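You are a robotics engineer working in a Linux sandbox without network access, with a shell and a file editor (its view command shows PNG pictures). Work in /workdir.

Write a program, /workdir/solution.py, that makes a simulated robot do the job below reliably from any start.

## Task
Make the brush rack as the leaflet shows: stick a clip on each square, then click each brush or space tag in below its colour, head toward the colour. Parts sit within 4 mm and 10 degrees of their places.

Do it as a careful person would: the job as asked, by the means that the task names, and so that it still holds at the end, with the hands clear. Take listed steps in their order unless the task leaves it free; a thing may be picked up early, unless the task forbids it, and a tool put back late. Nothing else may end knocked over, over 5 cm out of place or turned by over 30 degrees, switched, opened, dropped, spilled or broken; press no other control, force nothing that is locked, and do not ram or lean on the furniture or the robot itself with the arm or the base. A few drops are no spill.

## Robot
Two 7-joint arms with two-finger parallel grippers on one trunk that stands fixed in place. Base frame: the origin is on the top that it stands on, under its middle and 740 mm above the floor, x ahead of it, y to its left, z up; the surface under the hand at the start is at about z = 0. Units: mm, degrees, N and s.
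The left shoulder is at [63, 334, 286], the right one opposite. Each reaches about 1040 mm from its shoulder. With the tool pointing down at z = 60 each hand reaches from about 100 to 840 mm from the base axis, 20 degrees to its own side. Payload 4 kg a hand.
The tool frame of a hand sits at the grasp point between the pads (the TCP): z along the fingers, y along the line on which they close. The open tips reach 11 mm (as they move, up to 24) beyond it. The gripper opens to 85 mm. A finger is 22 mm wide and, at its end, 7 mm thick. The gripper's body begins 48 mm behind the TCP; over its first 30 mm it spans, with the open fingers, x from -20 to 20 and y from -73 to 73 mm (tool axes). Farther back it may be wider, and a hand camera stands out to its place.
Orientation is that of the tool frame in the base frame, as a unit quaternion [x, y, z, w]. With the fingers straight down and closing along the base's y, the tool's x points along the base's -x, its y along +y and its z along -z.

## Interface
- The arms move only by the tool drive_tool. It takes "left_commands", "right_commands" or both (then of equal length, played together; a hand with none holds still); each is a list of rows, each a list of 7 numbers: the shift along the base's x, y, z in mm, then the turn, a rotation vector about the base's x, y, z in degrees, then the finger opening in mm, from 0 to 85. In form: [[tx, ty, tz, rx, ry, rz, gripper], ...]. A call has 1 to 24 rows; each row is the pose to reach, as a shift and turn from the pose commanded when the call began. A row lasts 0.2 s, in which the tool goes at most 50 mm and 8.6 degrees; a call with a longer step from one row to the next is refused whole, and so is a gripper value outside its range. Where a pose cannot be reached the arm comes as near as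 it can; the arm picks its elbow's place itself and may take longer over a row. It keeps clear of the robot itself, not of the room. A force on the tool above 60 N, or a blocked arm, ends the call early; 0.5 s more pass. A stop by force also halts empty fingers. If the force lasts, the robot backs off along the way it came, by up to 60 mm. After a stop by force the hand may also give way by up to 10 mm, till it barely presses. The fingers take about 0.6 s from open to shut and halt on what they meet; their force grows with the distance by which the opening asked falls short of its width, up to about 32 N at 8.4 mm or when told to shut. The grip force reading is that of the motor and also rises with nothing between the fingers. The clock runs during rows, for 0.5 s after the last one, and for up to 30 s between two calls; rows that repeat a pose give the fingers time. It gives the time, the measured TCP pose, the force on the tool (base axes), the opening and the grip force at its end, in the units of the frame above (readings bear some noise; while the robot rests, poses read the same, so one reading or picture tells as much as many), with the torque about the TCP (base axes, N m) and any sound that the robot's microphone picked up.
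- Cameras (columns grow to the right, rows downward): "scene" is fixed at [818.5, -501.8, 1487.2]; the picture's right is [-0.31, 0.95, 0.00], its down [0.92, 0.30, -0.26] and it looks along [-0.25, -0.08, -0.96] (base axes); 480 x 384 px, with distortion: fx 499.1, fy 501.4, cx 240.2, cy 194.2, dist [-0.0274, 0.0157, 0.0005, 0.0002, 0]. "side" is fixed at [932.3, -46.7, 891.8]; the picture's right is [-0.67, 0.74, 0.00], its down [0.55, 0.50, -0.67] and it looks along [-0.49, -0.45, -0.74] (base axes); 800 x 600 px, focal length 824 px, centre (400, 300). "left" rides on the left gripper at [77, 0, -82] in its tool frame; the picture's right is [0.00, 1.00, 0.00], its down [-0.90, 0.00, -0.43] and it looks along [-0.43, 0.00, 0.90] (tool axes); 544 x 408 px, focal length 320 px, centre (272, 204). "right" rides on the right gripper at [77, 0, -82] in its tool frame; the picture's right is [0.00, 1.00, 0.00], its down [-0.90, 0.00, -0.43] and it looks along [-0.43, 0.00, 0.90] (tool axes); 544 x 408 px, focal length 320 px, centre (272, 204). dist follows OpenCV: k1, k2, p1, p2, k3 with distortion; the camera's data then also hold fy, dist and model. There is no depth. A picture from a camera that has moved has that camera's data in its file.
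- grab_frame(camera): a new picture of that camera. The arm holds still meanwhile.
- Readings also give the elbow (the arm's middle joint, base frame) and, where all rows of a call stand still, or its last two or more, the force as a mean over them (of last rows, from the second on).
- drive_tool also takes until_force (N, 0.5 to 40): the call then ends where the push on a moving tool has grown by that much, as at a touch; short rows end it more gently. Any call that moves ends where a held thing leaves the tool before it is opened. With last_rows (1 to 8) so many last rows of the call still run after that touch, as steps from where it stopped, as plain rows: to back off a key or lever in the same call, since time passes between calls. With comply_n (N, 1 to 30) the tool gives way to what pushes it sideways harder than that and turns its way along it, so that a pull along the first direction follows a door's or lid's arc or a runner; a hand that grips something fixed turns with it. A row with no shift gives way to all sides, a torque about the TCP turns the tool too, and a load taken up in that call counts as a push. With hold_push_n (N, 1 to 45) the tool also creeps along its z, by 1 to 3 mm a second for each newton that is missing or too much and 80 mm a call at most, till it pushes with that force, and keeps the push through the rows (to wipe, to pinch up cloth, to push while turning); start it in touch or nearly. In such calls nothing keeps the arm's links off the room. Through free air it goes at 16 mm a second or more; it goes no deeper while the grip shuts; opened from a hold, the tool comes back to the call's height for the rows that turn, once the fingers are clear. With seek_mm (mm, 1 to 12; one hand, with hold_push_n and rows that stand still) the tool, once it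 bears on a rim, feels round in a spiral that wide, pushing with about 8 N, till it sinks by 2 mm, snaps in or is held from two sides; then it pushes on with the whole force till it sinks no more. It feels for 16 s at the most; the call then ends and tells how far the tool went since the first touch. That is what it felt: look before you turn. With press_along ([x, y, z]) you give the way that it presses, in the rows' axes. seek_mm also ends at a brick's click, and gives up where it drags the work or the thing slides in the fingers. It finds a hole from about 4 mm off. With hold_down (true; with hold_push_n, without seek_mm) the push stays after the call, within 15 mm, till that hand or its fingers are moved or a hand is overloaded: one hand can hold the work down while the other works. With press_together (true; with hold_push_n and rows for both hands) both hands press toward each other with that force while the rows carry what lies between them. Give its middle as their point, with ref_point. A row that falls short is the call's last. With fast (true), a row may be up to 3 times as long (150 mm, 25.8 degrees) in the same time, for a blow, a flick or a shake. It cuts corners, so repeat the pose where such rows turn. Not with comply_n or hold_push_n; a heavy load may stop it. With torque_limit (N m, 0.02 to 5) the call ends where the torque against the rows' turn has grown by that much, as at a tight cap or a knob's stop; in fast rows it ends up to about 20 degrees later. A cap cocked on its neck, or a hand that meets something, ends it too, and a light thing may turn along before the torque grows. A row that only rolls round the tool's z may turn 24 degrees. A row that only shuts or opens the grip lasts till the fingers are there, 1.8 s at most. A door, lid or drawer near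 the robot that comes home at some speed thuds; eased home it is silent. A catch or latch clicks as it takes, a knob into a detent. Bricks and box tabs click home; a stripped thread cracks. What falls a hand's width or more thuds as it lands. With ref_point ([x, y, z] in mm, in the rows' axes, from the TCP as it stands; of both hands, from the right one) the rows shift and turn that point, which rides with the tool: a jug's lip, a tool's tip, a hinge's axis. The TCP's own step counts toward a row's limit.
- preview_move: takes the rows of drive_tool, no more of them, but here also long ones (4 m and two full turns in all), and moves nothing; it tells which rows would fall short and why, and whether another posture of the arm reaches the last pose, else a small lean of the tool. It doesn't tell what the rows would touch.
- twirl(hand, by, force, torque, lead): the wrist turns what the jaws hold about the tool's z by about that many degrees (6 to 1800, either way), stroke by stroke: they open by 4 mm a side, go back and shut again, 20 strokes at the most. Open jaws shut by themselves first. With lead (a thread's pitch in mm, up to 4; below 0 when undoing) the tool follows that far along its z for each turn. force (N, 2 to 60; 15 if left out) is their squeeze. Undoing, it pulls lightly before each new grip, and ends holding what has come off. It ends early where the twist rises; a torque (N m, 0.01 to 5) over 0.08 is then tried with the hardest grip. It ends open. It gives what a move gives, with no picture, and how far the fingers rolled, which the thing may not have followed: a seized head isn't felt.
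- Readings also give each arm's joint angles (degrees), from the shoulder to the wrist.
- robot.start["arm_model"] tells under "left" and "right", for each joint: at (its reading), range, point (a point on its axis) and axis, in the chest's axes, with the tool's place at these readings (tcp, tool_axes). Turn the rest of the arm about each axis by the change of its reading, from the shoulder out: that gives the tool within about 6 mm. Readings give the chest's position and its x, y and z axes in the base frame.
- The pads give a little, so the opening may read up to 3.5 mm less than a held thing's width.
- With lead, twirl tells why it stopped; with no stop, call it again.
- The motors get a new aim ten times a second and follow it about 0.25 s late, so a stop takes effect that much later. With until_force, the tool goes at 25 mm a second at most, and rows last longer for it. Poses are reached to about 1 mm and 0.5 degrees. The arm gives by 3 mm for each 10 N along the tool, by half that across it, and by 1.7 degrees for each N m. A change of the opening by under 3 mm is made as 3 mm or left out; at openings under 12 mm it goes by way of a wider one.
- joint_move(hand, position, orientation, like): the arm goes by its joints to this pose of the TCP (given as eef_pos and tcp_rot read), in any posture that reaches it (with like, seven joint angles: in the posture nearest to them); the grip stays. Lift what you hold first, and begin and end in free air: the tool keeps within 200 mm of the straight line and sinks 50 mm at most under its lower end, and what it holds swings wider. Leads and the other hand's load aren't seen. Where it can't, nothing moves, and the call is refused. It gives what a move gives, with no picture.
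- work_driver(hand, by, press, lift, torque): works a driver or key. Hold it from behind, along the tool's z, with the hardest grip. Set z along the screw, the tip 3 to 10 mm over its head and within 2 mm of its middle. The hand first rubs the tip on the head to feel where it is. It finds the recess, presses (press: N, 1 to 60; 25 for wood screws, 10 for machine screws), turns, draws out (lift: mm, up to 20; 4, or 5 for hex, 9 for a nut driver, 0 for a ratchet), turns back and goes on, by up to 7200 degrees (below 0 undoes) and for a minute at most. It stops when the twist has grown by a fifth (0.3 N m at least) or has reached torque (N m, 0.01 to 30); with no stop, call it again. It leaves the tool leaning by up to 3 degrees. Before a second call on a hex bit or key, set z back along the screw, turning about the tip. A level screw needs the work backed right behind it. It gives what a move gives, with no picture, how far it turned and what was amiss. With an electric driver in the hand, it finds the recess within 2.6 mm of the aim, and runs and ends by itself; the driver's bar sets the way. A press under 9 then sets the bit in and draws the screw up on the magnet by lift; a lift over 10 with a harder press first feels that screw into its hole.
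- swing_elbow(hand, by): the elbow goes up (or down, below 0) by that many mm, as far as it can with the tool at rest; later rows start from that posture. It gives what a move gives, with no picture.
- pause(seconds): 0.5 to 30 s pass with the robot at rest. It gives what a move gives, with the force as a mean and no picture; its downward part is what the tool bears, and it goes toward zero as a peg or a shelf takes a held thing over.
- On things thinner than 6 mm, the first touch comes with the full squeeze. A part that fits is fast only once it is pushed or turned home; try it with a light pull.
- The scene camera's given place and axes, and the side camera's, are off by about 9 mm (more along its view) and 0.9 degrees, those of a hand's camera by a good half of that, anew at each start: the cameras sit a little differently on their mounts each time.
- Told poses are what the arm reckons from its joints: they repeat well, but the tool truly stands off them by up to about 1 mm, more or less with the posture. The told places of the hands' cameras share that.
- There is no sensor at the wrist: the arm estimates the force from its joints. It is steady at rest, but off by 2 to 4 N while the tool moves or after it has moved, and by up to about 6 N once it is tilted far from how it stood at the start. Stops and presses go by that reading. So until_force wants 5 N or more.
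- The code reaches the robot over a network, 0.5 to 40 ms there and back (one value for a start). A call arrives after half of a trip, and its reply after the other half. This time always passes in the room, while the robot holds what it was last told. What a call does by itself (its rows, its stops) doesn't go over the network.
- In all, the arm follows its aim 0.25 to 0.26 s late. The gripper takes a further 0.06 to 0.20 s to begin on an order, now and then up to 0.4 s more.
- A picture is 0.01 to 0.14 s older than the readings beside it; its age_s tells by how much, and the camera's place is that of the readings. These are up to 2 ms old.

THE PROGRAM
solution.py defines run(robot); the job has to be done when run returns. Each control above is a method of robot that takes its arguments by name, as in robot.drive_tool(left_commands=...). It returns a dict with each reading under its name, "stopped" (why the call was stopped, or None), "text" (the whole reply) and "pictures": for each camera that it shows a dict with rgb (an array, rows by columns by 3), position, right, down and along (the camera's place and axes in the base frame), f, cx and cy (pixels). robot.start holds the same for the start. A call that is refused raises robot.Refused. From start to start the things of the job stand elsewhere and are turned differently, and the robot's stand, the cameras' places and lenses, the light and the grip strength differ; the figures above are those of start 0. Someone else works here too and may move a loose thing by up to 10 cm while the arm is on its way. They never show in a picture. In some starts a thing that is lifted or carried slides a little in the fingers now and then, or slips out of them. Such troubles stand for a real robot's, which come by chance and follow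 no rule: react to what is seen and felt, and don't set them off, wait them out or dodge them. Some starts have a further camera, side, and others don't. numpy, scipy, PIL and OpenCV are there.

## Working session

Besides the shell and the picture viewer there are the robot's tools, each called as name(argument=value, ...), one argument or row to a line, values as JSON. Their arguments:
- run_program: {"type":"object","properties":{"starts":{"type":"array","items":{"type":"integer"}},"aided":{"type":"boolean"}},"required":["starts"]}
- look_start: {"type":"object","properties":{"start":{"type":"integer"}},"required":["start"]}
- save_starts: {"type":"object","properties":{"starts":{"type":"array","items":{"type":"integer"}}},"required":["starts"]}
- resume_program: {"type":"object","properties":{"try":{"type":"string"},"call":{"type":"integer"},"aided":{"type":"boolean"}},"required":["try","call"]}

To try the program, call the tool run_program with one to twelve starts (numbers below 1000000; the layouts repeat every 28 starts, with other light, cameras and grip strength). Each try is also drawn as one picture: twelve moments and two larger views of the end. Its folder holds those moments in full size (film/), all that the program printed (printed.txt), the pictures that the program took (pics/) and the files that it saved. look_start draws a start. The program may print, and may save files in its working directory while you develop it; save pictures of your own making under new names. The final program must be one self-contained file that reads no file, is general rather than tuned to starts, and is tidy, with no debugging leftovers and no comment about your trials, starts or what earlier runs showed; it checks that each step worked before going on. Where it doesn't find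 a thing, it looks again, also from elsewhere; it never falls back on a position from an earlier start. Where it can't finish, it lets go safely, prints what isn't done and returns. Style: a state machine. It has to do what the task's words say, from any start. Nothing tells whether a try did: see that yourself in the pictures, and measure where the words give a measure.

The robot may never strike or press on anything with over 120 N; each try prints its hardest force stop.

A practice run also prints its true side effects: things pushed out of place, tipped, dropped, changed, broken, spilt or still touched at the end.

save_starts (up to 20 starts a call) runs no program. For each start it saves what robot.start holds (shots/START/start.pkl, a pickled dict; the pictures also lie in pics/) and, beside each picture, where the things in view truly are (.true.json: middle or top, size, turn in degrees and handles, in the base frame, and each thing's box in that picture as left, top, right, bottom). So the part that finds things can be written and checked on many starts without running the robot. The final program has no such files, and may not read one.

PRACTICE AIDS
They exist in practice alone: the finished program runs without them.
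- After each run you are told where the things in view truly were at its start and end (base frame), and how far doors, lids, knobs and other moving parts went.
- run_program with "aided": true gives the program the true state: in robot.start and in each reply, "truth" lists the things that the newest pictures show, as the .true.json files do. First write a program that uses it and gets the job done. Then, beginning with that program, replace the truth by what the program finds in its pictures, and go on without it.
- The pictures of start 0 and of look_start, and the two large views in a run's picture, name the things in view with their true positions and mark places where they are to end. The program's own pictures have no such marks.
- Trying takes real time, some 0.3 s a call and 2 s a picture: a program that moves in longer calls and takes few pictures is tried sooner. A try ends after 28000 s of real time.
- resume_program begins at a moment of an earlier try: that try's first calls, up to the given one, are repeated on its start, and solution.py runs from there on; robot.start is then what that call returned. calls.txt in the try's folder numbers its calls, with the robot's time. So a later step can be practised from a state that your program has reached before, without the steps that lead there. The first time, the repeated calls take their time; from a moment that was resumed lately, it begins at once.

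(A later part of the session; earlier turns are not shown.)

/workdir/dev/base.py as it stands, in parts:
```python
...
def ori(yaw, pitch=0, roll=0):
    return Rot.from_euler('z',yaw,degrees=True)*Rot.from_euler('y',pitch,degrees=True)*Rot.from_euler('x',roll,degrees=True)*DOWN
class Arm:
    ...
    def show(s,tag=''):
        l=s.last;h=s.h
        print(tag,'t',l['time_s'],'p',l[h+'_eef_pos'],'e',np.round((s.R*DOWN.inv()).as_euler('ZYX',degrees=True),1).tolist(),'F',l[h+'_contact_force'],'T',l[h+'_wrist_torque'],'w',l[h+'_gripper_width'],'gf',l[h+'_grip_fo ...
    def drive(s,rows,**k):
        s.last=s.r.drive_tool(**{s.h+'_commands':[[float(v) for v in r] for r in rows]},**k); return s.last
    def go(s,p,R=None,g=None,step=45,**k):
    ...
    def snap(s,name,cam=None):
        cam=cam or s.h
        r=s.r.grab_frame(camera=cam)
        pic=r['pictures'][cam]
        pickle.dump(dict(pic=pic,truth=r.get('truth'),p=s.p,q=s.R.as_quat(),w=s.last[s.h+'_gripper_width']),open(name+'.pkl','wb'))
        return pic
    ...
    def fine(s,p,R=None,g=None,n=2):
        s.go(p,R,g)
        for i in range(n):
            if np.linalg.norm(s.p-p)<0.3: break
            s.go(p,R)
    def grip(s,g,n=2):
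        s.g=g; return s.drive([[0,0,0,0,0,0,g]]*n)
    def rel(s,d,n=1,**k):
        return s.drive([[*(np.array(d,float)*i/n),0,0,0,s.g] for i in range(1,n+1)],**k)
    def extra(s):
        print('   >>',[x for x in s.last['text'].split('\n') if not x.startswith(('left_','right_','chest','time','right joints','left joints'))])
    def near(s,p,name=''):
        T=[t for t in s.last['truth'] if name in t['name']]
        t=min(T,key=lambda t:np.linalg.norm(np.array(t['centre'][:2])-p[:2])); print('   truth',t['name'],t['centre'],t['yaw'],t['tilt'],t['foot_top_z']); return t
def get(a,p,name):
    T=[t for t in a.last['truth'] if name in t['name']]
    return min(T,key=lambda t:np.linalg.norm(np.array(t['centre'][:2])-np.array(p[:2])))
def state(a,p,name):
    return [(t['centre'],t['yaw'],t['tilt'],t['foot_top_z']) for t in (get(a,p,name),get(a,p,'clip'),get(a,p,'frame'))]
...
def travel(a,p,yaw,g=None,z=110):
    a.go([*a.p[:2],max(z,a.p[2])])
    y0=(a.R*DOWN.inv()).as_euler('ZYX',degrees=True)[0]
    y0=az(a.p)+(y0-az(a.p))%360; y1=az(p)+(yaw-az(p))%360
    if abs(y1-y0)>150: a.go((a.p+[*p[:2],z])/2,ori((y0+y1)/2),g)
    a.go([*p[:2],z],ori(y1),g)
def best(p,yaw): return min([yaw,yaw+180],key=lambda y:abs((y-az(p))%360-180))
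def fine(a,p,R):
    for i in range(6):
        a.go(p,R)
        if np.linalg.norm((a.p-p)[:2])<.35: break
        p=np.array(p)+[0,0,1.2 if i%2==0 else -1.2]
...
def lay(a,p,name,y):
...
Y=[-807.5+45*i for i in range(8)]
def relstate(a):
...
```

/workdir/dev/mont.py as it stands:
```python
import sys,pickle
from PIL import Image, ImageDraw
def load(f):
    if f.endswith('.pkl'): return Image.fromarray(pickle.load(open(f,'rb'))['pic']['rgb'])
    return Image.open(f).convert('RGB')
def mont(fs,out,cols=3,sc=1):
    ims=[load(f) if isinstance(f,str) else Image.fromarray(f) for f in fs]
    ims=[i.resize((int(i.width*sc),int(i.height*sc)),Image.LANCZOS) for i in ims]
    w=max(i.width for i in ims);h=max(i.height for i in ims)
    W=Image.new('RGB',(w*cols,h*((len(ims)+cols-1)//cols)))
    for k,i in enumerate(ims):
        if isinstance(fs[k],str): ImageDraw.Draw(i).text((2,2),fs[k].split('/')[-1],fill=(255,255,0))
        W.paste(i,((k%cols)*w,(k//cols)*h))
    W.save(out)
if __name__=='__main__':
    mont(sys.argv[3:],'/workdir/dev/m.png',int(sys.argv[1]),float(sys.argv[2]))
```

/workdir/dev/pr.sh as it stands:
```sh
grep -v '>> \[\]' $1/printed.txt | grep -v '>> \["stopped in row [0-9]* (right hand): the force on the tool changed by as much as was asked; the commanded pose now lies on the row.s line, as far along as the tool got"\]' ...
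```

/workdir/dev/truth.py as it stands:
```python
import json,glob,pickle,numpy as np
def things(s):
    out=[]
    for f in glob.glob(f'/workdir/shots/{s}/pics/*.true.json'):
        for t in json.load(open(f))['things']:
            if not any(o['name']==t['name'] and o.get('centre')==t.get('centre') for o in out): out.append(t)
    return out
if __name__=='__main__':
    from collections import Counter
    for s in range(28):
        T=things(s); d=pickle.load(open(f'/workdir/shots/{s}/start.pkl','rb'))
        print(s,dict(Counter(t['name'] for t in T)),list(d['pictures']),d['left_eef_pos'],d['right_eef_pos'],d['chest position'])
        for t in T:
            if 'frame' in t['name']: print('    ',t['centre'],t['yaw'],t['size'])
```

View /workdir/runs/017_start0/film.png

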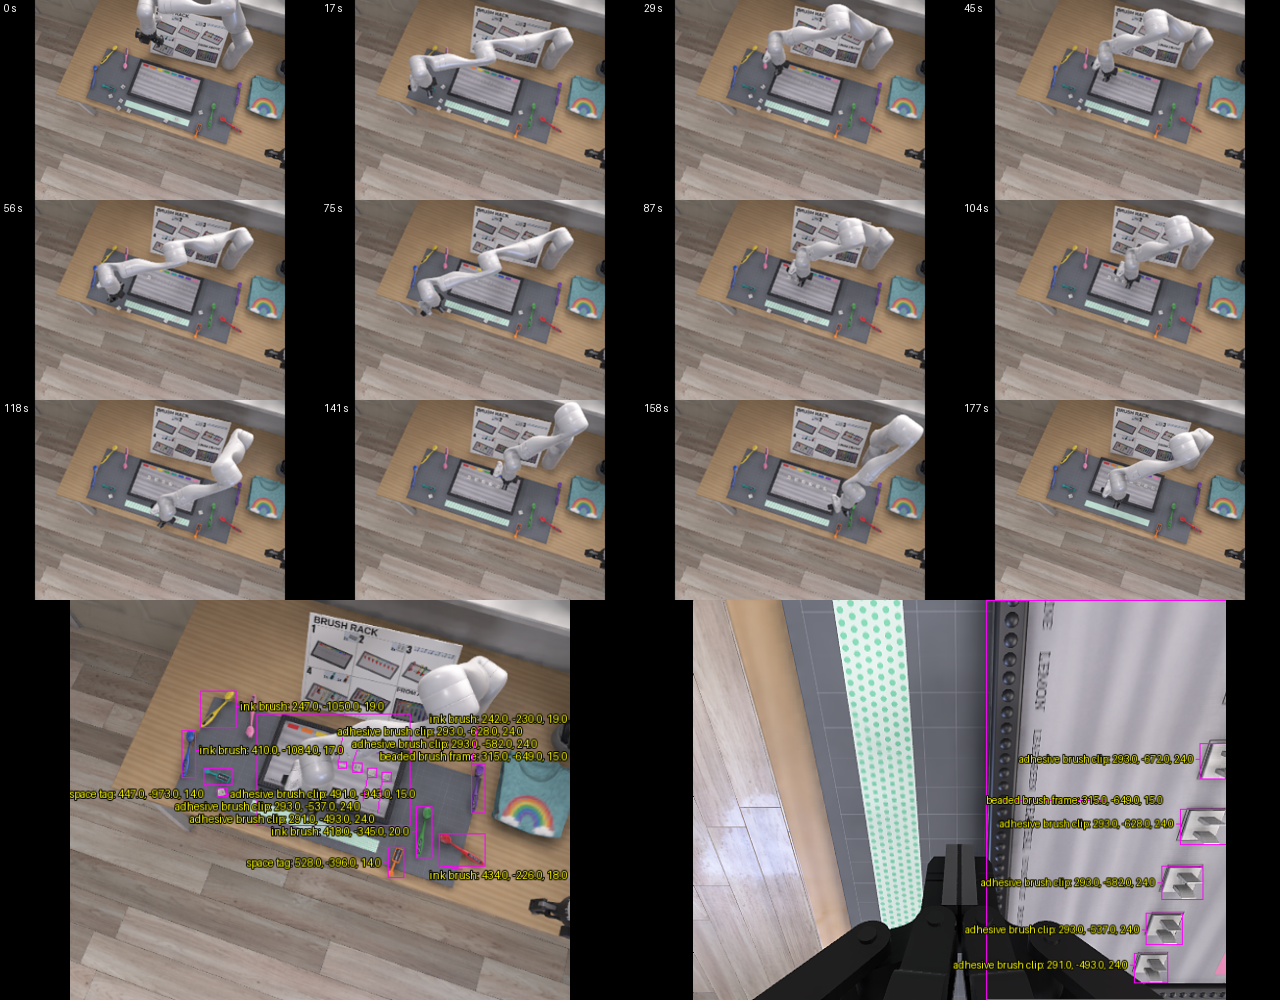

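```bash
cd /workdir && head -24 runs/017_start0/calls.txt; tail -14 runs/017_start0/calls.txt
```

```text
1 0.8 s drive_tool
2 4.5 s drive_tool
3 6.1 s drive_tool
4 7.5 s drive_tool
5 8.6 s drive_tool
6 9.8 s drive_tool
7 11.0 s drive_tool
8 12.2 s drive_tool
9 13.4 s drive_tool
10 14.7 s drive_tool
11 16.3 s drive_tool
12 17.4 s drive_tool
13 20.4 s drive_tool
14 22.0 s drive_tool
15 23.1 s drive_tool
16 24.6 s drive_tool
17 26.1 s drive_tool
18 27.2 s drive_tool
19 28.0 s drive_tool
20 29.4 s drive_tool
21 30.8 s drive_tool
22 31.7 s drive_tool
23 32.5 s drive_tool
24 33.2 s drive_tool
143 164.0 s drive_tool
144 165.1 s drive_tool
145 167.1 s drive_tool
146 168.3 s drive_tool
147 169.0 s drive_tool
148 169.9 s drive_tool
149 169.9 s grab_frame
150 170.6 s drive_tool
151 172.5 s drive_tool
152 173.4 s drive_tool
153 174.3 s drive_tool
154 175.0 s drive_tool
155 176.0 s drive_tool
156 176.7 s drive_tool
```

```bash
cd /workdir && cat dev/base.py > solution.py; cat >> solution.py <<'EOF'
def run(robot):
    a=Arm(robot); a.show(); print(a.last['text'])
    print(robot.start.get('arm_model'))
    r=robot.preview_move(right_commands=[[0,0,-10,0,0,0,30]]); print(r['text'])
    a.snap('x')
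    print(' '*3000)
EOF
python3 - <<'EOF'
import pickle,json
d=pickle.load(open('/workdir/shots/0/start.pkl','rb'))
print(json.dumps(d['arm_model']['right'],default=lambda x:x.tolist()))
import sys; sys.path.insert(0,'/workdir/dev')
from truth import things
import numpy as np
R=[]
for s in range(28):
    for t in things(s):
        c=t['centre']; R.append((round(np.hypot(c[0]-63,c[1]+334)),s,t['name'],c,t['yaw'],t['tilt']))
R.sort()
for r in R[:12]+R[-45:]: print(r)
EOF
```

```text
{"at": [-56.95, 25.8, 23.22, 85.32, -10.45, 71.02, -98.49], "range": [[-175.0, 175.0], [-126.0, 126.0], [-175.0, 175.0], [2.0, 145.0], [-175.0, 175.0], [-117.0, 117.0], [-175.0, 175.0]], "point": [[60.0, -330.0, -128.3], [55.5, -332.9, 0.0], [100.1, -413.2, 189.4], [156.2, -488.6, 377.8], [191.4, -682.3, 308.9], [206.4, -781.3, 274.4], [206.5, -781.3, 107.0]], "axis": [[0.0, 0.0, 1.0], [0.8382, 0.5454, 0.0], [-0.2374, 0.3648, -0.9003], [0.9639, 0.2036, -0.1716], [-0.1396, 0.9353, 0.3253], [0.989, 0.1477, -0.0001], [0.0001, 0.0001, 1.0]], "slides": [false, false, false, false, false, false, false], "tcp": [206.5, -781.3, -35.1], "tool_axes": [[-1.0, -0.0002, 0.0001], [-0.0002, 1.0, -0.0001], [-0.0001, -0.0001, -1.0]]}
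(128, 22, 'space tag', [190.0, -348.0, 10.0], 179.0, 28)
(131, 13, 'ink brush', [194.0, -336.0, 12.0], 179.0, 0)
(131, 24, 'ink brush', [194.0, -344.0, 12.0], 1.0, 0)
(149, 27, 'ink brush', [193.0, -407.0, 16.0], -87.0, 5)
(154, 5, 'ink brush', [210.0, -380.0, 17.0], 76.0, 5)
(161, 26, 'space tag', [222.0, -306.0, 14.0], -173.0, 0)
(173, 19, 'ink brush', [228.0, -281.0, 19.0], -75.0, 0)
(174, 20, 'ink brush', [236.0, -352.0, 20.0], -96.0, 0)
(179, 18, 'ink brush', [231.0, -271.0, 20.0], -108.0, 0)
(179, 27, 'ink brush', [231.0, -271.0, 20.0], -83.0, 0)
(184, 16, 'ink brush', [244.0, -302.0, 20.0], -64.0, 0)
(186, 12, 'ink brush', [235.0, -262.0, 18.0], 111.0, 7)
(772, 9, 'space tag', [510.0, -964.0, 14.0], -87.0, 0)
(773, 21, 'ink brush', [200.0, -1095.0, 6.0], -139.0, 173)
(774, 4, 'space tag', [614.0, -877.0, 14.0], -97.0, 0)
(775, 5, 'adhesive brush clip', [393.0, -1035.0, 15.0], 169.0, 0)
(775, 10, 'space tag', [494.0, -978.0, 14.0], 52.0, 0)
(775, 19, 'adhesive brush clip', [420.0, -1022.0, 15.0], 97.0, 0)
(777, 4, 'adhesive brush clip', [565.0, -927.0, 15.0], -23.0, 0)
(780, 1, 'space tag', [464.0, -1003.0, 14.0], 56.0, 0)
(780, 15, 'ink brush', [332.0, -1066.0, 19.0], 52.0, 1)
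(780, 18, 'space tag', [529.0, -960.0, 14.0], -108.0, 0)
(781, 18, 'adhesive brush clip', [431.0, -1023.0, 15.0], -24.0, 0)
(785, 7, 'space tag', [440.0, -1022.0, 14.0], 10.0, 0)
(786, 27, 'ink brush', [323.0, -1076.0, 20.0], 80.0, 0)
(787, 11, 'ink brush', [277.0, -1091.0, 16.0], 30.0, 5)
(789, 26, 'space tag', [404.0, -1046.0, 14.0], -53.0, 0)
(791, 13, 'ink brush', [323.0, -1081.0, 17.0], 121.0, 5)
(791, 17, 'ink brush', [507.0, -989.0, 20.0], 132.0, 0)
(792, 26, 'ink brush', [520.0, -981.0, 20.0], -2.0, 0)
(794, 7, 'adhesive brush clip', [328.0, -1083.0, 11.0], -109.0, 21)
(795, 22, 'space tag', [529.0, -978.0, 14.0], 166.0, 0)
(797, 24, 'ink brush', [209.0, -1118.0, 18.0], -48.0, 2)
(798, 2, 'ink brush', [339.0, -1083.0, 17.0], -107.0, 5)
(799, 16, 'ink brush', [344.0, -1082.0, 18.0], -128.0, 35)
(802, 2, 'adhesive brush clip', [459.0, -1031.0, 15.0], -124.0, 0)
(804, 1, 'ink brush', [353.0, -1084.0, 16.0], 71.0, 13)
(805, 3, 'adhesive brush clip', [545.0, -979.0, 11.0], 64.0, 20)
(806, 3, 'ink brush', [357.0, -1084.0, 20.0], 85.0, 0)
(806, 8, 'ink brush', [596.0, -939.0, 20.0], 99.0, 0)
(807, 14, 'adhesive brush clip', [496.0, -1015.0, 15.0], 27.0, 0)
(808, 22, 'ink brush', [417.0, -1060.0, 20.0], 1.0, 0)
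(808, 25, 'adhesive brush clip', [468.0, -1033.0, 15.0], 59.0, 0)
(809, 6, 'space tag', [502.0, -1013.0, 14.0], 99.0, 0)
(815, 16, 'space tag', [498.0, -1023.0, 14.0], -82.0, 0)
(817, 11, 'ink brush', [483.0, -1035.0, 20.0], -120.0, 0)
(817, 21, 'space tag', [374.0, -1089.0, 11.0], 74.0, 15)
(820, 25, 'space tag', [535.0, -1005.0, 14.0], -6.0, 0)
(821, 23, 'adhesive brush clip', [462.0, -1051.0, 15.0], 29.0, 0)
(826, 0, 'ink brush', [410.0, -1084.0, 17.0], 104.0, 5)
(827, 13, 'adhesive brush clip', [485.0, -1045.0, 15.0], 60.0, 0)
(828, 7, 'ink brush', [381.0, -1099.0, 16.0], -7.0, 5)
(829, 13, 'adhesive brush clip', [440.0, -1072.0, 15.0], -147.0, 0)
(843, 5, 'ink brush', [476.0, -1069.0, 19.0], -24.0, 1)
(844, 10, 'adhesive brush clip', [519.0, -1044.0, 15.0], -18.0, 0)
(846, 14, 'space tag', [423.0, -1100.0, 14.0], 151.0, 0)
(877, 24, 'adhesive brush clip', [530.0, -1076.0, 15.0], -101.0, 0)
```

resume_program(
  try="017_start0",
  call=10,
  aided=true,
)

```text
start 0: the program ran to its end; ended at 15 s after 2 calls; force stops 0; side effects: none; picture: runs/018_start0/film.png
truly, at the start (base frame, mm): beaded brush frame middle [332.0, -650.0, 15.0], turned 90.0 degrees; adhesive brush clip middle [491.0, -943.0, 15.0], turned 127.0 degrees; adhesive brush clip middle [413.0, -893.0, 15.0], turned -115.0 degrees; adhesive brush clip middle [527.0, -585.0, 15.0], turned 73.0 degrees; adhesive brush clip middle [540.0, -808.0, 15.0], turned 171.0 degrees; adhesive brush clip middle [544.0, -870.0, 15.0], turned 155.0 degrees; adhesive brush clip middle [498.0, -875.0, 15.0], turned -105.0 degrees; adhesive brush clip middle [500.0, -530.0, 15.0], turned 90.0 degrees; adhesive brush clip middle [417.0, -409.0, 15.0], turned -58.0 degrees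; ink brush middle [434.0, -226.0, 18.0], turned 164.0 degrees; space tag middle [528.0, -396.0, 14.0], turned -94.0 degrees; ink brush middle [248.0, -1049.0, 20.0], turned 69.0 degrees; ink brush middle [419.0, -345.0, 20.0], turned 94.0 degrees; space tag middle [447.0, -973.0, 14.0], turned 176.0 degrees; ink brush middle [410.0, -1084.0, 17.0], turned 104.0 degrees; ink brush middle [242.0, -230.0, 19.0], turned 96.0 degrees
truly, at the end (base frame, mm): beaded brush frame middle [332.0, -650.0, 15.0], turned 90.0 degrees; adhesive brush clip middle [491.0, -943.0, 15.0], turned 127.0 degrees; adhesive brush clip middle [413.0, -893.0, 15.0], turned -115.0 degrees; adhesive brush clip middle [527.0, -585.0, 15.0], turned 73.0 degrees; adhesive brush clip middle [540.0, -808.0, 15.0], turned 171.0 degrees; adhesive brush clip middle [544.0, -870.0, 15.0], turned 155.0 degrees; adhesive brush clip middle [498.0, -875.0, 15.0], turned -105.0 degrees; adhesive brush clip middle [500.0, -530.0, 15.0], turned 90.0 degrees; adhesive brush clip middle [417.0, -409.0, 15.0], turned -58.0 degrees; ink brush middle [434.0, -226.0, 18.0], turned 164.0 degrees; space tag middle [528.0, -396.0, 14.0], turned -94.0 degrees; ink brush middle [248.0, -1049.0, 20.0], turned 69.0 degrees; ink brush middle [419.0, -345.0, 20.0], turned 94.0 degrees; space tag middle [447.0, -973.0, 14.0], turned 176.0 degrees; ink brush middle [410.0, -1084.0, 17.0], turned 104.0 degrees; ink brush middle [242.0, -230.0, 19.0], turned 96.0 degrees
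```

```bash
cd /workdir && cut -c1-600 runs/018_start0/printed.txt; python3 dev/mont.py 1 1.5 runs/018_start0/x.pkl; cat runs/018_start0/calls.txt
```

```text
 t 14.7 p [481.8, -934.4, 63.1] e [124.6, 1.3, -0.3] F [-0.6, -0.6, 0.0] T [0.08, -0.13, 0.0] w 0.0 gf 23.7 q [-55.2, 82.2, 4.7, 2.3, -4.9, 94.3, 0.0] stop None []
time_s: 14.7
left_eef_pos: [579.3, -31.5, 265.5]
left_tcp_rot: [0.0, 1.0, 0.0, 0.0]
left_contact_force: [0.1, -0.2, 0.1]
left_mean force: [0.05, -0.05, 0.13]
left_wrist_torque: [0.01, 0.01, 0.03]
left_gripper_width: 85.3
left_grip_force: 0.1
left_joint angles: [33.2, 49.5, -4.8, 37.9, 3.7, 92.7, 143.8]
left_elbow: [330.0, 159.1, 559.9]
right_eef_pos: [481.8, -934.4, 63.1]
right_tcp_rot: [0.885, -0.465, 0.011, 0.003]
right_contact_force: [-0.6, -0.6, 0.0]
right_mean force: [-0.56, -0.56, -0.17]
right_wrist_torque: [0.08, -0.13, 0.0]
right_gripper_width: 0.0
right_grip_force: 23.7
right_joint angles: [-55.2, 82.2, 4.7, 2.3, -4.9, 94.3, 0.0]
right_elbow: [292.9, -676.0, 342.8]
right joints allow a turn about the tool's z of: [170.0, -170.0]
chest position: [-0.0, -0.1, 285.6]
chest axes: [[1.0, 0.0, 0.0], [0.0, 1.0, 0.0], [0.0, 0.0, 1.0]]
{'left': {'at': [33.23, 49.45, -4.8, 37.95, 3.64, 92.69, 143.83], 'range': [[-175.0, 175.0], [-126.0, 126.0], [-175.0, 175.0], [2.0, 145.0], [-175.0, 175.0], [-117.0, 117.0], [-175.0, 175.0]], 'point': [[60.0, 330.0, -128.3], [62.9, 334.5, 0.0], [200.2, 252.2, 136.8], [330.1, 159.5, 274.0], [494.4, 31.4, 284.2], [579.7, -31.2, 289.2], [579.6, -31.4, 121.7]], 'axis': [[0.0, 0.0, -1.0], [0.548, 0.8364, 0.0], [0.6356, -0.4164, 0.6501], [0.5916, 0.8037, -0.0636], [0.8062, -0.5898, 0.0471], [0.5904, 0.8071, -0.0002], [0.0, -0.0002, -1.0]], 'slides': [False, False, False, False, False, False, False]
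every row is in reach
                                                                                                                                                                                                                                                                                                                                                                                                                                                                                                                                                                                                                        
1 0.8 s drive_tool
2 4.5 s drive_tool
3 6.1 s drive_tool
4 7.5 s drive_tool
5 8.6 s drive_tool
6 9.8 s drive_tool
7 11.0 s drive_tool
8 12.2 s drive_tool
9 13.4 s drive_tool
10 14.7 s drive_tool
11 14.7 s preview_move
12 14.7 s grab_frame
```

View /workdir/dev/m.png

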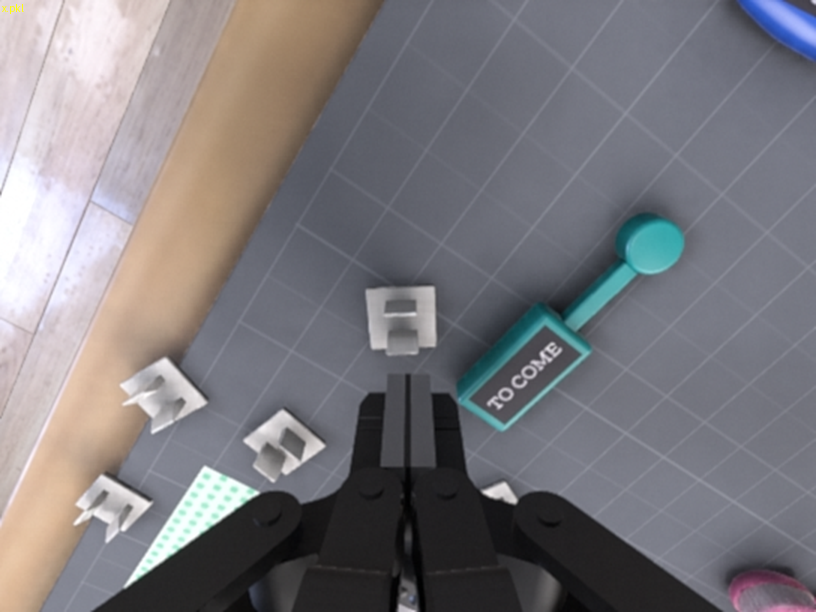

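```bash
cd /workdir && cat >> dev/base.py <<'EOF'
def shove(a,v=140,over=12):
    a.go([*a.p[:2],110]); a.r.grab_frame(camera='scene'); f=relstate(a); x,y,_=f['centre']
    X=x+119+7+v-over
    travel(a,[X,y],90,0); a.go([X,y,37],ori(90)); a.go([X,y,37],ori(90))
    a.drive([[-v-15,0,0,0,0,0,0]]*1 if False else [[-v,0,0,0,0,0,0]]*2,fast=True); a.extra(); a.rel([10,0,0]); a.go([*a.p[:2],110]); a.go([*a.p[:2],112]);  relstate(a)
EOF
cat dev/base.py > solution.py; cat >> solution.py <<'EOF'
def run(robot):
    a=Arm(robot); a.go([*a.p[:2],110]); robot.grab_frame(camera='scene'); a.go([*a.p[:2],112])
    # loose reference: orange tag on the board
    t=get(a,[528,-396],'tag'); ax=np.array([-np.sin(np.radians(t['yaw'])),np.cos(np.radians(t['yaw']))])
    p=np.array(t['centre'][:2])-21*ax; yaw=best(p,t['yaw']+90)
    travel(a,p,yaw,40); a.go([*p,33.5],ori(yaw)); a.grip(0); a.rel([0,0,70],4)
    travel(a,[370,-650],90); a.go([370,-650,43]); a.grip(40); a.rel([0,0,60],3)
    shove(a,140,30)
    print(' '*3000)
EOF
```

```text
(no output)
```

resume_program(
  try="017_start0",
  call=147,
  aided=true,
)

```text
start 0: the program ran to its end; ended at 192 s after 23 calls; force stops 0; side effects: none; picture: runs/019_start0/film.png
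truly, at the start (base frame, mm): beaded brush frame middle [332.0, -650.0, 15.0], turned 90.0 degrees; adhesive brush clip middle [491.0, -943.0, 15.0], turned 127.0 degrees; adhesive brush clip middle [413.0, -893.0, 15.0], turned -115.0 degrees; adhesive brush clip middle [527.0, -585.0, 15.0], turned 73.0 degrees; adhesive brush clip middle [540.0, -808.0, 15.0], turned 171.0 degrees; adhesive brush clip middle [544.0, -870.0, 15.0], turned 155.0 degrees; adhesive brush clip middle [498.0, -875.0, 15.0], turned -105.0 degrees; adhesive brush clip middle [500.0, -530.0, 15.0], turned 90.0 degrees; adhesive brush clip middle [417.0, -409.0, 15.0], turned -58.0 degrees; ink brush middle [434.0, -226.0, 18.0], turned 164.0 degrees; space tag middle [528.0, -396.0, 14.0], turned -94.0 degrees; ink brush middle [248.0, -1049.0, 20.0], turned 69.0 degrees; ink brush middle [419.0, -345.0, 20.0], turned 94.0 degrees; space tag middle [447.0, -973.0, 14.0], turned 176.0 degrees; ink brush middle [410.0, -1084.0, 17.0], turned 104.0 degrees; ink brush middle [242.0, -230.0, 19.0], turned 96.0 degrees
truly, at the end (base frame, mm): beaded brush frame middle [307.0, -648.0, 15.0], turned 89.0 degrees; adhesive brush clip middle [490.0, -943.0, 15.0], turned 127.0 degrees; adhesive brush clip middle [283.0, -761.0, 24.0], turned -91.0 degrees; adhesive brush clip middle [287.0, -580.0, 24.0], turned 89.0 degrees; adhesive brush clip middle [285.0, -625.0, 24.0], turned 89.0 degrees; adhesive brush clip middle [284.0, -669.0, 24.0], turned 89.0 degrees; adhesive brush clip middle [283.0, -714.0, 24.0], turned -91.0 degrees; adhesive brush clip middle [288.0, -535.0, 24.0], turned 88.0 degrees; adhesive brush clip middle [288.0, -490.0, 24.0], turned -91.0 degrees; ink brush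 middle [433.0, -226.0, 18.0], turned 164.0 degrees; space tag middle [346.0, -668.0, 23.0], turned 179.0 degrees; ink brush middle [247.0, -1050.0, 19.0], turned 69.0 degrees; ink brush middle [418.0, -345.0, 20.0], turned 94.0 degrees; space tag middle [446.0, -973.0, 14.0], turned 176.0 degrees; ink brush middle [410.0, -1084.0, 17.0], turned 104.0 degrees; ink brush middle [242.0, -230.0, 19.0], turned 96.0 degrees
```

```bash
cd /workdir && sh dev/pr.sh runs/019_start0
```

```text
frame [332.0, -650.0, 15.0] 90.0
     1 clip -21.0 -1.5 24.0 -180.0 0
     2 clip -22.0 0.5 24.0 -180.0 0
     3 clip -22.0 0.5 24.0 0.0 0
     3 tag 38.0 3.5 23.0 90.0 0
     4 clip -22.0 -0.5 24.0 0.0 0
     5 clip -21.0 -0.5 24.0 0.0 0
     6 clip -21.0 -0.5 24.0 0.0 0
     7 clip -22.0 -0.5 24.0 -180.0 0
frame [307.0, -648.0, 15.0] 89.0
     1 clip -22.0 -0.9 24.0 -180.0 0
     2 clip -22.8 1.1 24.0 -180.0 0
     3 clip -22.6 1.1 24.0 0.0 0
     3 tag 39.3 3.2 23.0 90.0 0
     4 clip -22.4 0.1 24.0 0.0 0
     5 clip -21.2 0.1 24.0 0.0 0
     6 clip -21.0 0.2 24.0 -1.0 0
     7 clip -21.8 0.1 24.0 -180.0 0
                                                                                                                                                                                                                            
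```

```bash
cd /workdir && cat >> dev/base.py <<'EOF'
def tilt(a,ang=70,back=False):
    a.go([*a.p[:2],110]); a.r.grab_frame(camera='scene'); a.go([*a.p[:2],112]); f=relstate(a); x,y,_=f['centre']
    yaw=f['yaw']; ex=np.array([np.sin(np.radians(yaw)),-np.cos(np.radians(yaw)),0]); ey=np.cross([0,0,1],ex)
    g=np.array([x,y,0])-111*ex
    travel(a,g,yaw,30); fine(a,g+[0,0,55],ori(yaw)); a.go(g+[0,0,41.8],ori(yaw)); a.grip(0); a.show('rim')
    piv=np.array([x,y,8])+119*ex
    a.drive([[0,0,0,*(ey*ang*i/24),0] for i in range(1,25)],ref_point=[float(v) for v in piv-a.p]); a.show('tilt'); a.extra()
    a.last=a.r.pause(seconds=1); a.extra(); a.snap('tilt','scene'); a.snap('tilt2')
    a.last=a.r.pause(seconds=.5)
    f=get(a,a.p,'frame'); print('frame',f['centre'],f['tilt'])
    a.drive([[0,0,0,*(-ey*ang*i/24),0] for i in range(1,25)],ref_point=[float(v) for v in piv-a.p]); a.grip(30); a.rel([0,0,70],3)
    a.r.grab_frame(camera='scene'); a.rel([0,0,3]); relstate(a)
EOF
cat dev/base.py > solution.py; cat >> solution.py <<'EOF'
def run(robot):
    a=Arm(robot); tilt(a)
    print(' '*3000)
EOF
```

```text
(no output)
```

resume_program(
  try="017_start0",
  call=147,
  aided=true,
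)

```text
start 0: the program ran to its end; ended at 193 s after 19 calls; force stops 1, the hardest at 82 N; side effects: none; picture: runs/020_start0/film.png
truly, at the start (base frame, mm): beaded brush frame middle [332.0, -650.0, 15.0], turned 90.0 degrees; adhesive brush clip middle [491.0, -943.0, 15.0], turned 127.0 degrees; adhesive brush clip middle [413.0, -893.0, 15.0], turned -115.0 degrees; adhesive brush clip middle [527.0, -585.0, 15.0], turned 73.0 degrees; adhesive brush clip middle [540.0, -808.0, 15.0], turned 171.0 degrees; adhesive brush clip middle [544.0, -870.0, 15.0], turned 155.0 degrees; adhesive brush clip middle [498.0, -875.0, 15.0], turned -105.0 degrees; adhesive brush clip middle [500.0, -530.0, 15.0], turned 90.0 degrees; adhesive brush clip middle [417.0, -409.0, 15.0], turned -58.0 degrees; ink brush middle [434.0, -226.0, 18.0], turned 164.0 degrees; space tag middle [528.0, -396.0, 14.0], turned -94.0 degrees; ink brush middle [248.0, -1049.0, 20.0], turned 69.0 degrees; ink brush middle [419.0, -345.0, 20.0], turned 94.0 degrees; space tag middle [447.0, -973.0, 14.0], turned 176.0 degrees; ink brush middle [410.0, -1084.0, 17.0], turned 104.0 degrees; ink brush middle [242.0, -230.0, 19.0], turned 96.0 degrees
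truly, at the end (base frame, mm): beaded brush frame middle [332.0, -649.0, 15.0], turned 90.0 degrees; adhesive brush clip middle [491.0, -943.0, 15.0], turned 127.0 degrees; adhesive brush clip middle [312.0, -763.0, 24.0], turned -90.0 degrees; adhesive brush clip middle [311.0, -582.0, 24.0], turned 91.0 degrees; adhesive brush clip middle [310.0, -627.0, 24.0], turned 91.0 degrees; adhesive brush clip middle [311.0, -671.0, 24.0], turned 91.0 degrees; adhesive brush clip middle [311.0, -716.0, 24.0], turned -89.0 degrees; adhesive brush clip middle [311.0, -537.0, 24.0], turned 90.0 degrees; adhesive brush clip middle [310.0, -492.0, 24.0], turned -90.0 degrees; ink brush middle [434.0, -226.0, 18.0], turned 164.0 degrees; space tag middle [528.0, -396.0, 14.0], turned -94.0 degrees; ink brush middle [247.0, -1050.0, 19.0], turned 69.0 degrees; ink brush middle [419.0, -345.0, 20.0], turned 94.0 degrees; space tag middle [447.0, -973.0, 14.0], turned 176.0 degrees; ink brush middle [410.0, -1084.0, 17.0], turned 104.0 degrees; ink brush middle [242.0, -230.0, 19.0], turned 96.0 degrees
```

```bash
cd /workdir && sh dev/pr.sh runs/020_start0
```

```text
frame [332.0, -650.0, 15.0] 90.0
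     1 clip -21.0 -1.5 24.0 -180.0 0
     2 clip -22.0 0.5 24.0 -180.0 0
     3 clip -22.0 0.5 24.0 0.0 0
     4 clip -22.0 -0.5 24.0 0.0 0
     5 clip -21.0 -0.5 24.0 0.0 0
     6 clip -21.0 -0.5 24.0 0.0 0
     7 clip -22.0 -0.5 24.0 -180.0 0
rim t 176.1 p [221.6, -650.7, 41.9] e [90.0, -0.2, 0.1] F [-0.8, 1.1, 0.7] T [-0.46, -0.13, 0.13] w 16.9 gf 31.8 
tilt t 181.0 p [369.8, -650.0, 225.4] e [89.8, -0.2, 61.3] F [-3.6, 1.4, 0.9] T [0.0, -0.32, 0.08] w 16.9 gf 31.8 
   >> ['right hand out of reach, approached as far as the arm can: row 22 (row 22: joint 6 at its end (1 is at the shoulder); short by 12.0 mm and 3.0 degrees)']
frame [400.0, -649.0, 115.0] 61
frame [332.0, -649.0, 15.0] 90.0
     1 clip -20.0 -1.5 24.0 -180.0 0
     2 clip -21.0 0.5 24.0 -179.0 0
     3 clip -21.0 0.5 24.0 1.0 0
     4 clip -22.0 -0.5 24.0 1.0 0
     5 clip -21.0 -0.5 24.0 1.0 0
     6 clip -21.0 -0.5 24.0 0.0 0
     7 clip -22.0 -0.5 24.0 -180.0 0
                                                                                                                                                                                                                            
```

View /workdir/runs/020_start0/film.png

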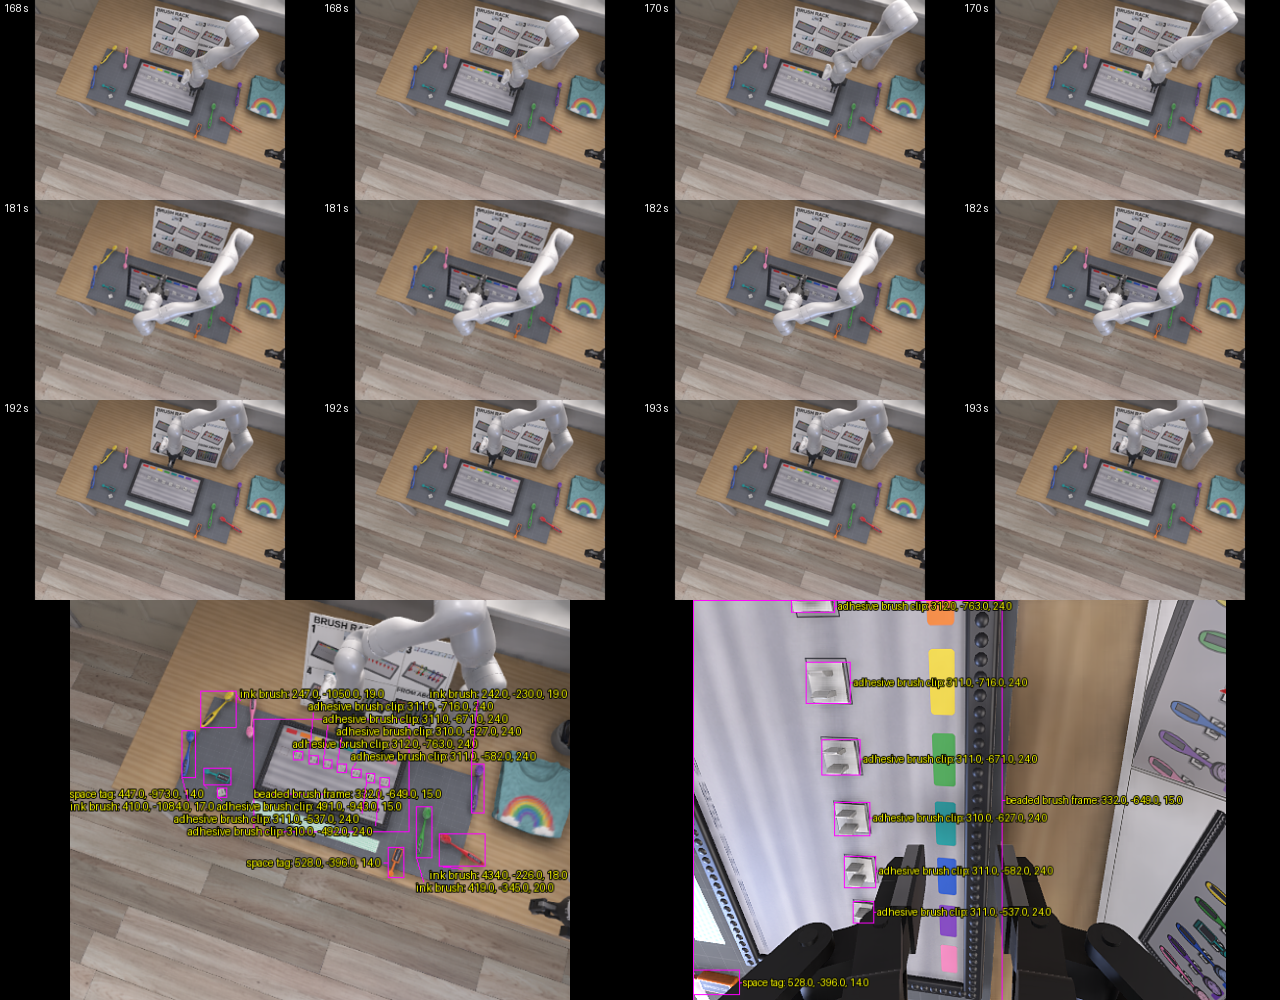

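```bash
cd /workdir && sed -i 's/def tilt(a,ang=70/def tilt(a,ang=58/' dev/base.py; cat dev/base.py > solution.py; cat >> solution.py <<'EOF'
def run(robot):
    a=Arm(robot); a.go([*a.p[:2],110]); robot.grab_frame(camera='scene'); a.go([*a.p[:2],112])
    t=get(a,[528,-396],'tag'); ax=np.array([-np.sin(np.radians(t['yaw'])),np.cos(np.radians(t['yaw']))])
    p=np.array(t['centre'][:2])-21*ax; yaw=best(p,t['yaw']+90)
    travel(a,p,yaw,40); a.go([*p,33.5],ori(yaw)); a.grip(0); a.rel([0,0,70],4)
    travel(a,[370,-750],90); a.go([370,-750,43]); a.grip(40); a.rel([0,0,60],3)
    # pull clip 7 off, and drop it from 1.5 mm on its square; clip 6 goes off its square
    for y,x in ((Y[7],310),(Y[6],350)):
        travel(a,[310,y],90,25); fine(a,[310,y,55],ori(90)); a.go([310,y,46]); a.grip(0); a.rel([0,0,15],3); fine(a,[x,y,55],ori(90)); a.go([x,y,48]); a.near(a.p); a.grip(25); a.rel([0,0,40],3)
    tilt(a)
    print(' '*3000)
EOF
```

```text
(no output)
```

resume_program(
  try="017_start0",
  call=147,
  aided=true,
)

```text
start 0: the program ran to its end; ended at 233 s after 58 calls; force stops 0; side effects: none; picture: runs/021_start0/film.png
truly, at the start (base frame, mm): beaded brush frame middle [332.0, -650.0, 15.0], turned 90.0 degrees; adhesive brush clip middle [491.0, -943.0, 15.0], turned 127.0 degrees; adhesive brush clip middle [413.0, -893.0, 15.0], turned -115.0 degrees; adhesive brush clip middle [527.0, -585.0, 15.0], turned 73.0 degrees; adhesive brush clip middle [540.0, -808.0, 15.0], turned 171.0 degrees; adhesive brush clip middle [544.0, -870.0, 15.0], turned 155.0 degrees; adhesive brush clip middle [498.0, -875.0, 15.0], turned -105.0 degrees; adhesive brush clip middle [500.0, -530.0, 15.0], turned 90.0 degrees; adhesive brush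 clip middle [417.0, -409.0, 15.0], turned -58.0 degrees; ink brush middle [434.0, -226.0, 18.0], turned 164.0 degrees; space tag middle [528.0, -396.0, 14.0], turned -94.0 degrees; ink brush middle [248.0, -1049.0, 20.0], turned 69.0 degrees; ink brush middle [419.0, -345.0, 20.0], turned 94.0 degrees; space tag middle [447.0, -973.0, 14.0], turned 176.0 degrees; ink brush middle [410.0, -1084.0, 17.0], turned 104.0 degrees; ink brush middle [242.0, -230.0, 19.0], turned 96.0 degrees
truly, at the end (base frame, mm): beaded brush frame middle [333.0, -650.0, 15.0], turned 90.0 degrees; adhesive brush clip middle [491.0, -943.0, 15.0], turned 127.0 degrees; adhesive brush clip middle [313.0, -764.0, 24.0], turned -90.0 degrees; adhesive brush clip middle [312.0, -583.0, 24.0], turned 91.0 degrees; adhesive brush clip middle [311.0, -628.0, 24.0], turned 91.0 degrees; adhesive brush clip middle [312.0, -673.0, 24.0], turned 91.0 degrees; adhesive brush clip middle [312.0, -717.0, 24.0], turned -89.0 degrees; adhesive brush clip middle [424.0, -537.0, 24.0], turned 90.0 degrees; adhesive brush clip middle [423.0, -493.0, 24.0], turned -90.0 degrees; ink brush middle [434.0, -226.0, 18.0], turned 164.0 degrees; space tag middle [425.0, -771.0, 23.0], turned -180.0 degrees; ink brush middle [247.0, -1050.0, 19.0], turned 69.0 degrees; ink brush middle [419.0, -345.0, 20.0], turned 94.0 degrees; space tag middle [447.0, -973.0, 14.0], turned 176.0 degrees; ink brush middle [410.0, -1084.0, 17.0], turned 104.0 degrees; ink brush middle [242.0, -230.0, 19.0], turned 96.0 degrees
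```

```bash
cd /workdir && sh dev/pr.sh runs/021_start0
```

```text
    clip [310.0, -493.0, 26.0] -90.0 0 [19.0, 33.0]
    clip [351.0, -538.0, 25.0] 90.0 1 [18.0, 32.0]
frame [332.0, -650.0, 15.0] 90.0
     1 clip -21.0 -1.5 24.0 -180.0 0
     1 tag 38.0 -7.5 23.0 -270.0 0
     2 clip -22.0 0.5 24.0 -180.0 0
     3 clip -22.0 0.5 24.0 0.0 0
     4 clip -22.0 -0.5 24.0 0.0 0
     5 clip -22.0 -0.5 24.0 0.0 0
     6 clip 19.0 -0.5 24.0 0.0 0
     7 clip -23.0 -1.5 24.0 -180.0 0
rim t 216.4 p [220.9, -649.3, 41.5] e [90.0, -0.3, -0.2] F [-0.4, 0.1, 0.3] T [0.33, -0.21, 0.14] w 16.9 gf 31.9 
tilt t 221.8 p [356.3, -649.8, 220.5] e [89.6, -0.2, 57.5] F [-4.4, -1.5, 2.1] T [0.07, -0.6, 0.08] w 16.9 gf 32.5 
frame [392.0, -651.0, 112.0] 58
frame [333.0, -650.0, 15.0] 90.0
     1 clip -20.0 -1.5 24.0 -180.0 0
     1 tag 92.0 -8.5 23.0 -270.0 0
     2 clip -21.0 0.5 24.0 -179.0 0
     3 clip -21.0 -0.5 24.0 1.0 0
     4 clip -22.0 -0.5 24.0 1.0 0
     5 clip -21.0 -0.5 24.0 1.0 0
     6 clip 91.0 0.5 24.0 0.0 0
     7 clip 90.0 -0.5 24.0 -180.0 0
                                                                                                                                                                                                                            
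```

```bash
cd /workdir && cat >> dev/base.py <<'EOF'
def click(a,y,name,dx,g,z0,step=1.0,n=12,yaw=90,fmax=12):
    c=get(a,[310,y],'clip')['centre']
    print('CLICK',y,name,dx,g)
    travel(a,[c[0]+dx,c[1]],yaw,g,z=85); fine(a,[c[0]+dx,c[1],68 if name=='ink' else 60],ori(yaw))
    a.rel([0,0,z0-a.p[2]],3); a.show('above')
    for i in range(n):
        a.rel([0,0,-step],1); a.show('  step'); a.extra()
        if 'snap' in a.last['text'] or a.last['right_contact_force'][2]>fmax: break
    a.rel([0,0,10],1); a.extra(); a.go([*a.p[:2],80]); a.extra(); a.go([*a.p[:2],85]); print(state(a,c,name))
EOF
cat dev/base.py > solution.py; cat >> solution.py <<'EOF'
def run(robot):
    a=Arm(robot); a.go([*a.p[:2],110]); robot.grab_frame(camera='scene'); a.go([*a.p[:2],112])
    lay(a,[528,-396],'tag',Y[1]); lay(a,[434,-226],'ink',Y[2]) if 0 else None
    lay(a,[419,-345],'ink',Y[3]); lay(a,[447,-973],'tag',Y[4])
    t=get(a,[434,-226],'ink'); ax=np.array([-np.sin(np.radians(t['yaw'])),np.cos(np.radians(t['yaw']))]); p=np.array(t['centre'][:2])-30*ax
    yaw=best(p,t['yaw']+90); travel(a,p,yaw,40); a.go([*p,33],ori(yaw)); a.grip(0); a.show('red'); a.rel([0,0,50],3); travel(a,[450,-350],180); a.go([450,-350,35]); a.grip(40); a.rel([0,0,60],3)
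    lay(a,[420,-350],'ink',Y[6])
    print('MARK',a.last['time_s'])
    click(a,Y[1],'tag',0,32,53)
    click(a,Y[3],'ink',1,14,52)
    click(a,Y[4],'tag',20,0,55)
    click(a,Y[6],'ink',14,0,54)
    tilt(a)
    print(' '*3000)
EOF
```

```text
(no output)
```

resume_program(
  try="017_start0",
  call=147,
  aided=true,
)

```text
start 0: the program ran to its end; ended at 337 s after 163 calls; force stops 0; side effects: none; picture: runs/022_start0/film.png
truly, at the start (base frame, mm): beaded brush frame middle [332.0, -650.0, 15.0], turned 90.0 degrees; adhesive brush clip middle [491.0, -943.0, 15.0], turned 127.0 degrees; adhesive brush clip middle [413.0, -893.0, 15.0], turned -115.0 degrees; adhesive brush clip middle [527.0, -585.0, 15.0], turned 73.0 degrees; adhesive brush clip middle [540.0, -808.0, 15.0], turned 171.0 degrees; adhesive brush clip middle [544.0, -870.0, 15.0], turned 155.0 degrees; adhesive brush clip middle [498.0, -875.0, 15.0], turned -105.0 degrees; adhesive brush clip middle [500.0, -530.0, 15.0], turned 90.0 degrees; adhesive brush clip middle [417.0, -409.0, 15.0], turned -58.0 degrees; ink brush middle [434.0, -226.0, 18.0], turned 164.0 degrees; space tag middle [528.0, -396.0, 14.0], turned -94.0 degrees; ink brush middle [248.0, -1049.0, 20.0], turned 69.0 degrees; ink brush middle [419.0, -345.0, 20.0], turned 94.0 degrees; space tag middle [447.0, -973.0, 14.0], turned 176.0 degrees; ink brush middle [410.0, -1084.0, 17.0], turned 104.0 degrees; ink brush middle [242.0, -230.0, 19.0], turned 96.0 degrees
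truly, at the end (base frame, mm): beaded brush frame middle [333.0, -650.0, 15.0], turned 90.0 degrees; adhesive brush clip middle [491.0, -943.0, 15.0], turned 127.0 degrees; adhesive brush clip middle [312.0, -764.0, 24.0], turned -91.0 degrees; adhesive brush clip middle [312.0, -583.0, 24.0], turned 90.0 degrees; adhesive brush clip middle [311.0, -628.0, 24.0], turned 90.0 degrees; adhesive brush clip middle [311.0, -672.0, 24.0], turned 90.0 degrees; adhesive brush clip middle [311.0, -717.0, 24.0], turned -90.0 degrees; adhesive brush clip middle [312.0, -537.0, 24.0], turned 90.0 degrees; adhesive brush clip middle [311.0, -493.0, 24.0], turned -90.0 degrees; ink brush middle [330.0, -536.0, 29.0], turned 94.0 degrees; space tag middle [326.0, -764.0, 23.0], turned 90.0 degrees; ink brush middle [247.0, -1050.0, 19.0], turned 69.0 degrees; ink brush middle [329.0, -672.0, 29.0], turned 90.0 degrees; space tag middle [324.0, -628.0, 24.0], turned 91.0 degrees; ink brush middle [410.0, -1084.0, 17.0], turned 104.0 degrees; ink brush middle [242.0, -230.0, 19.0], turned 96.0 degrees
```

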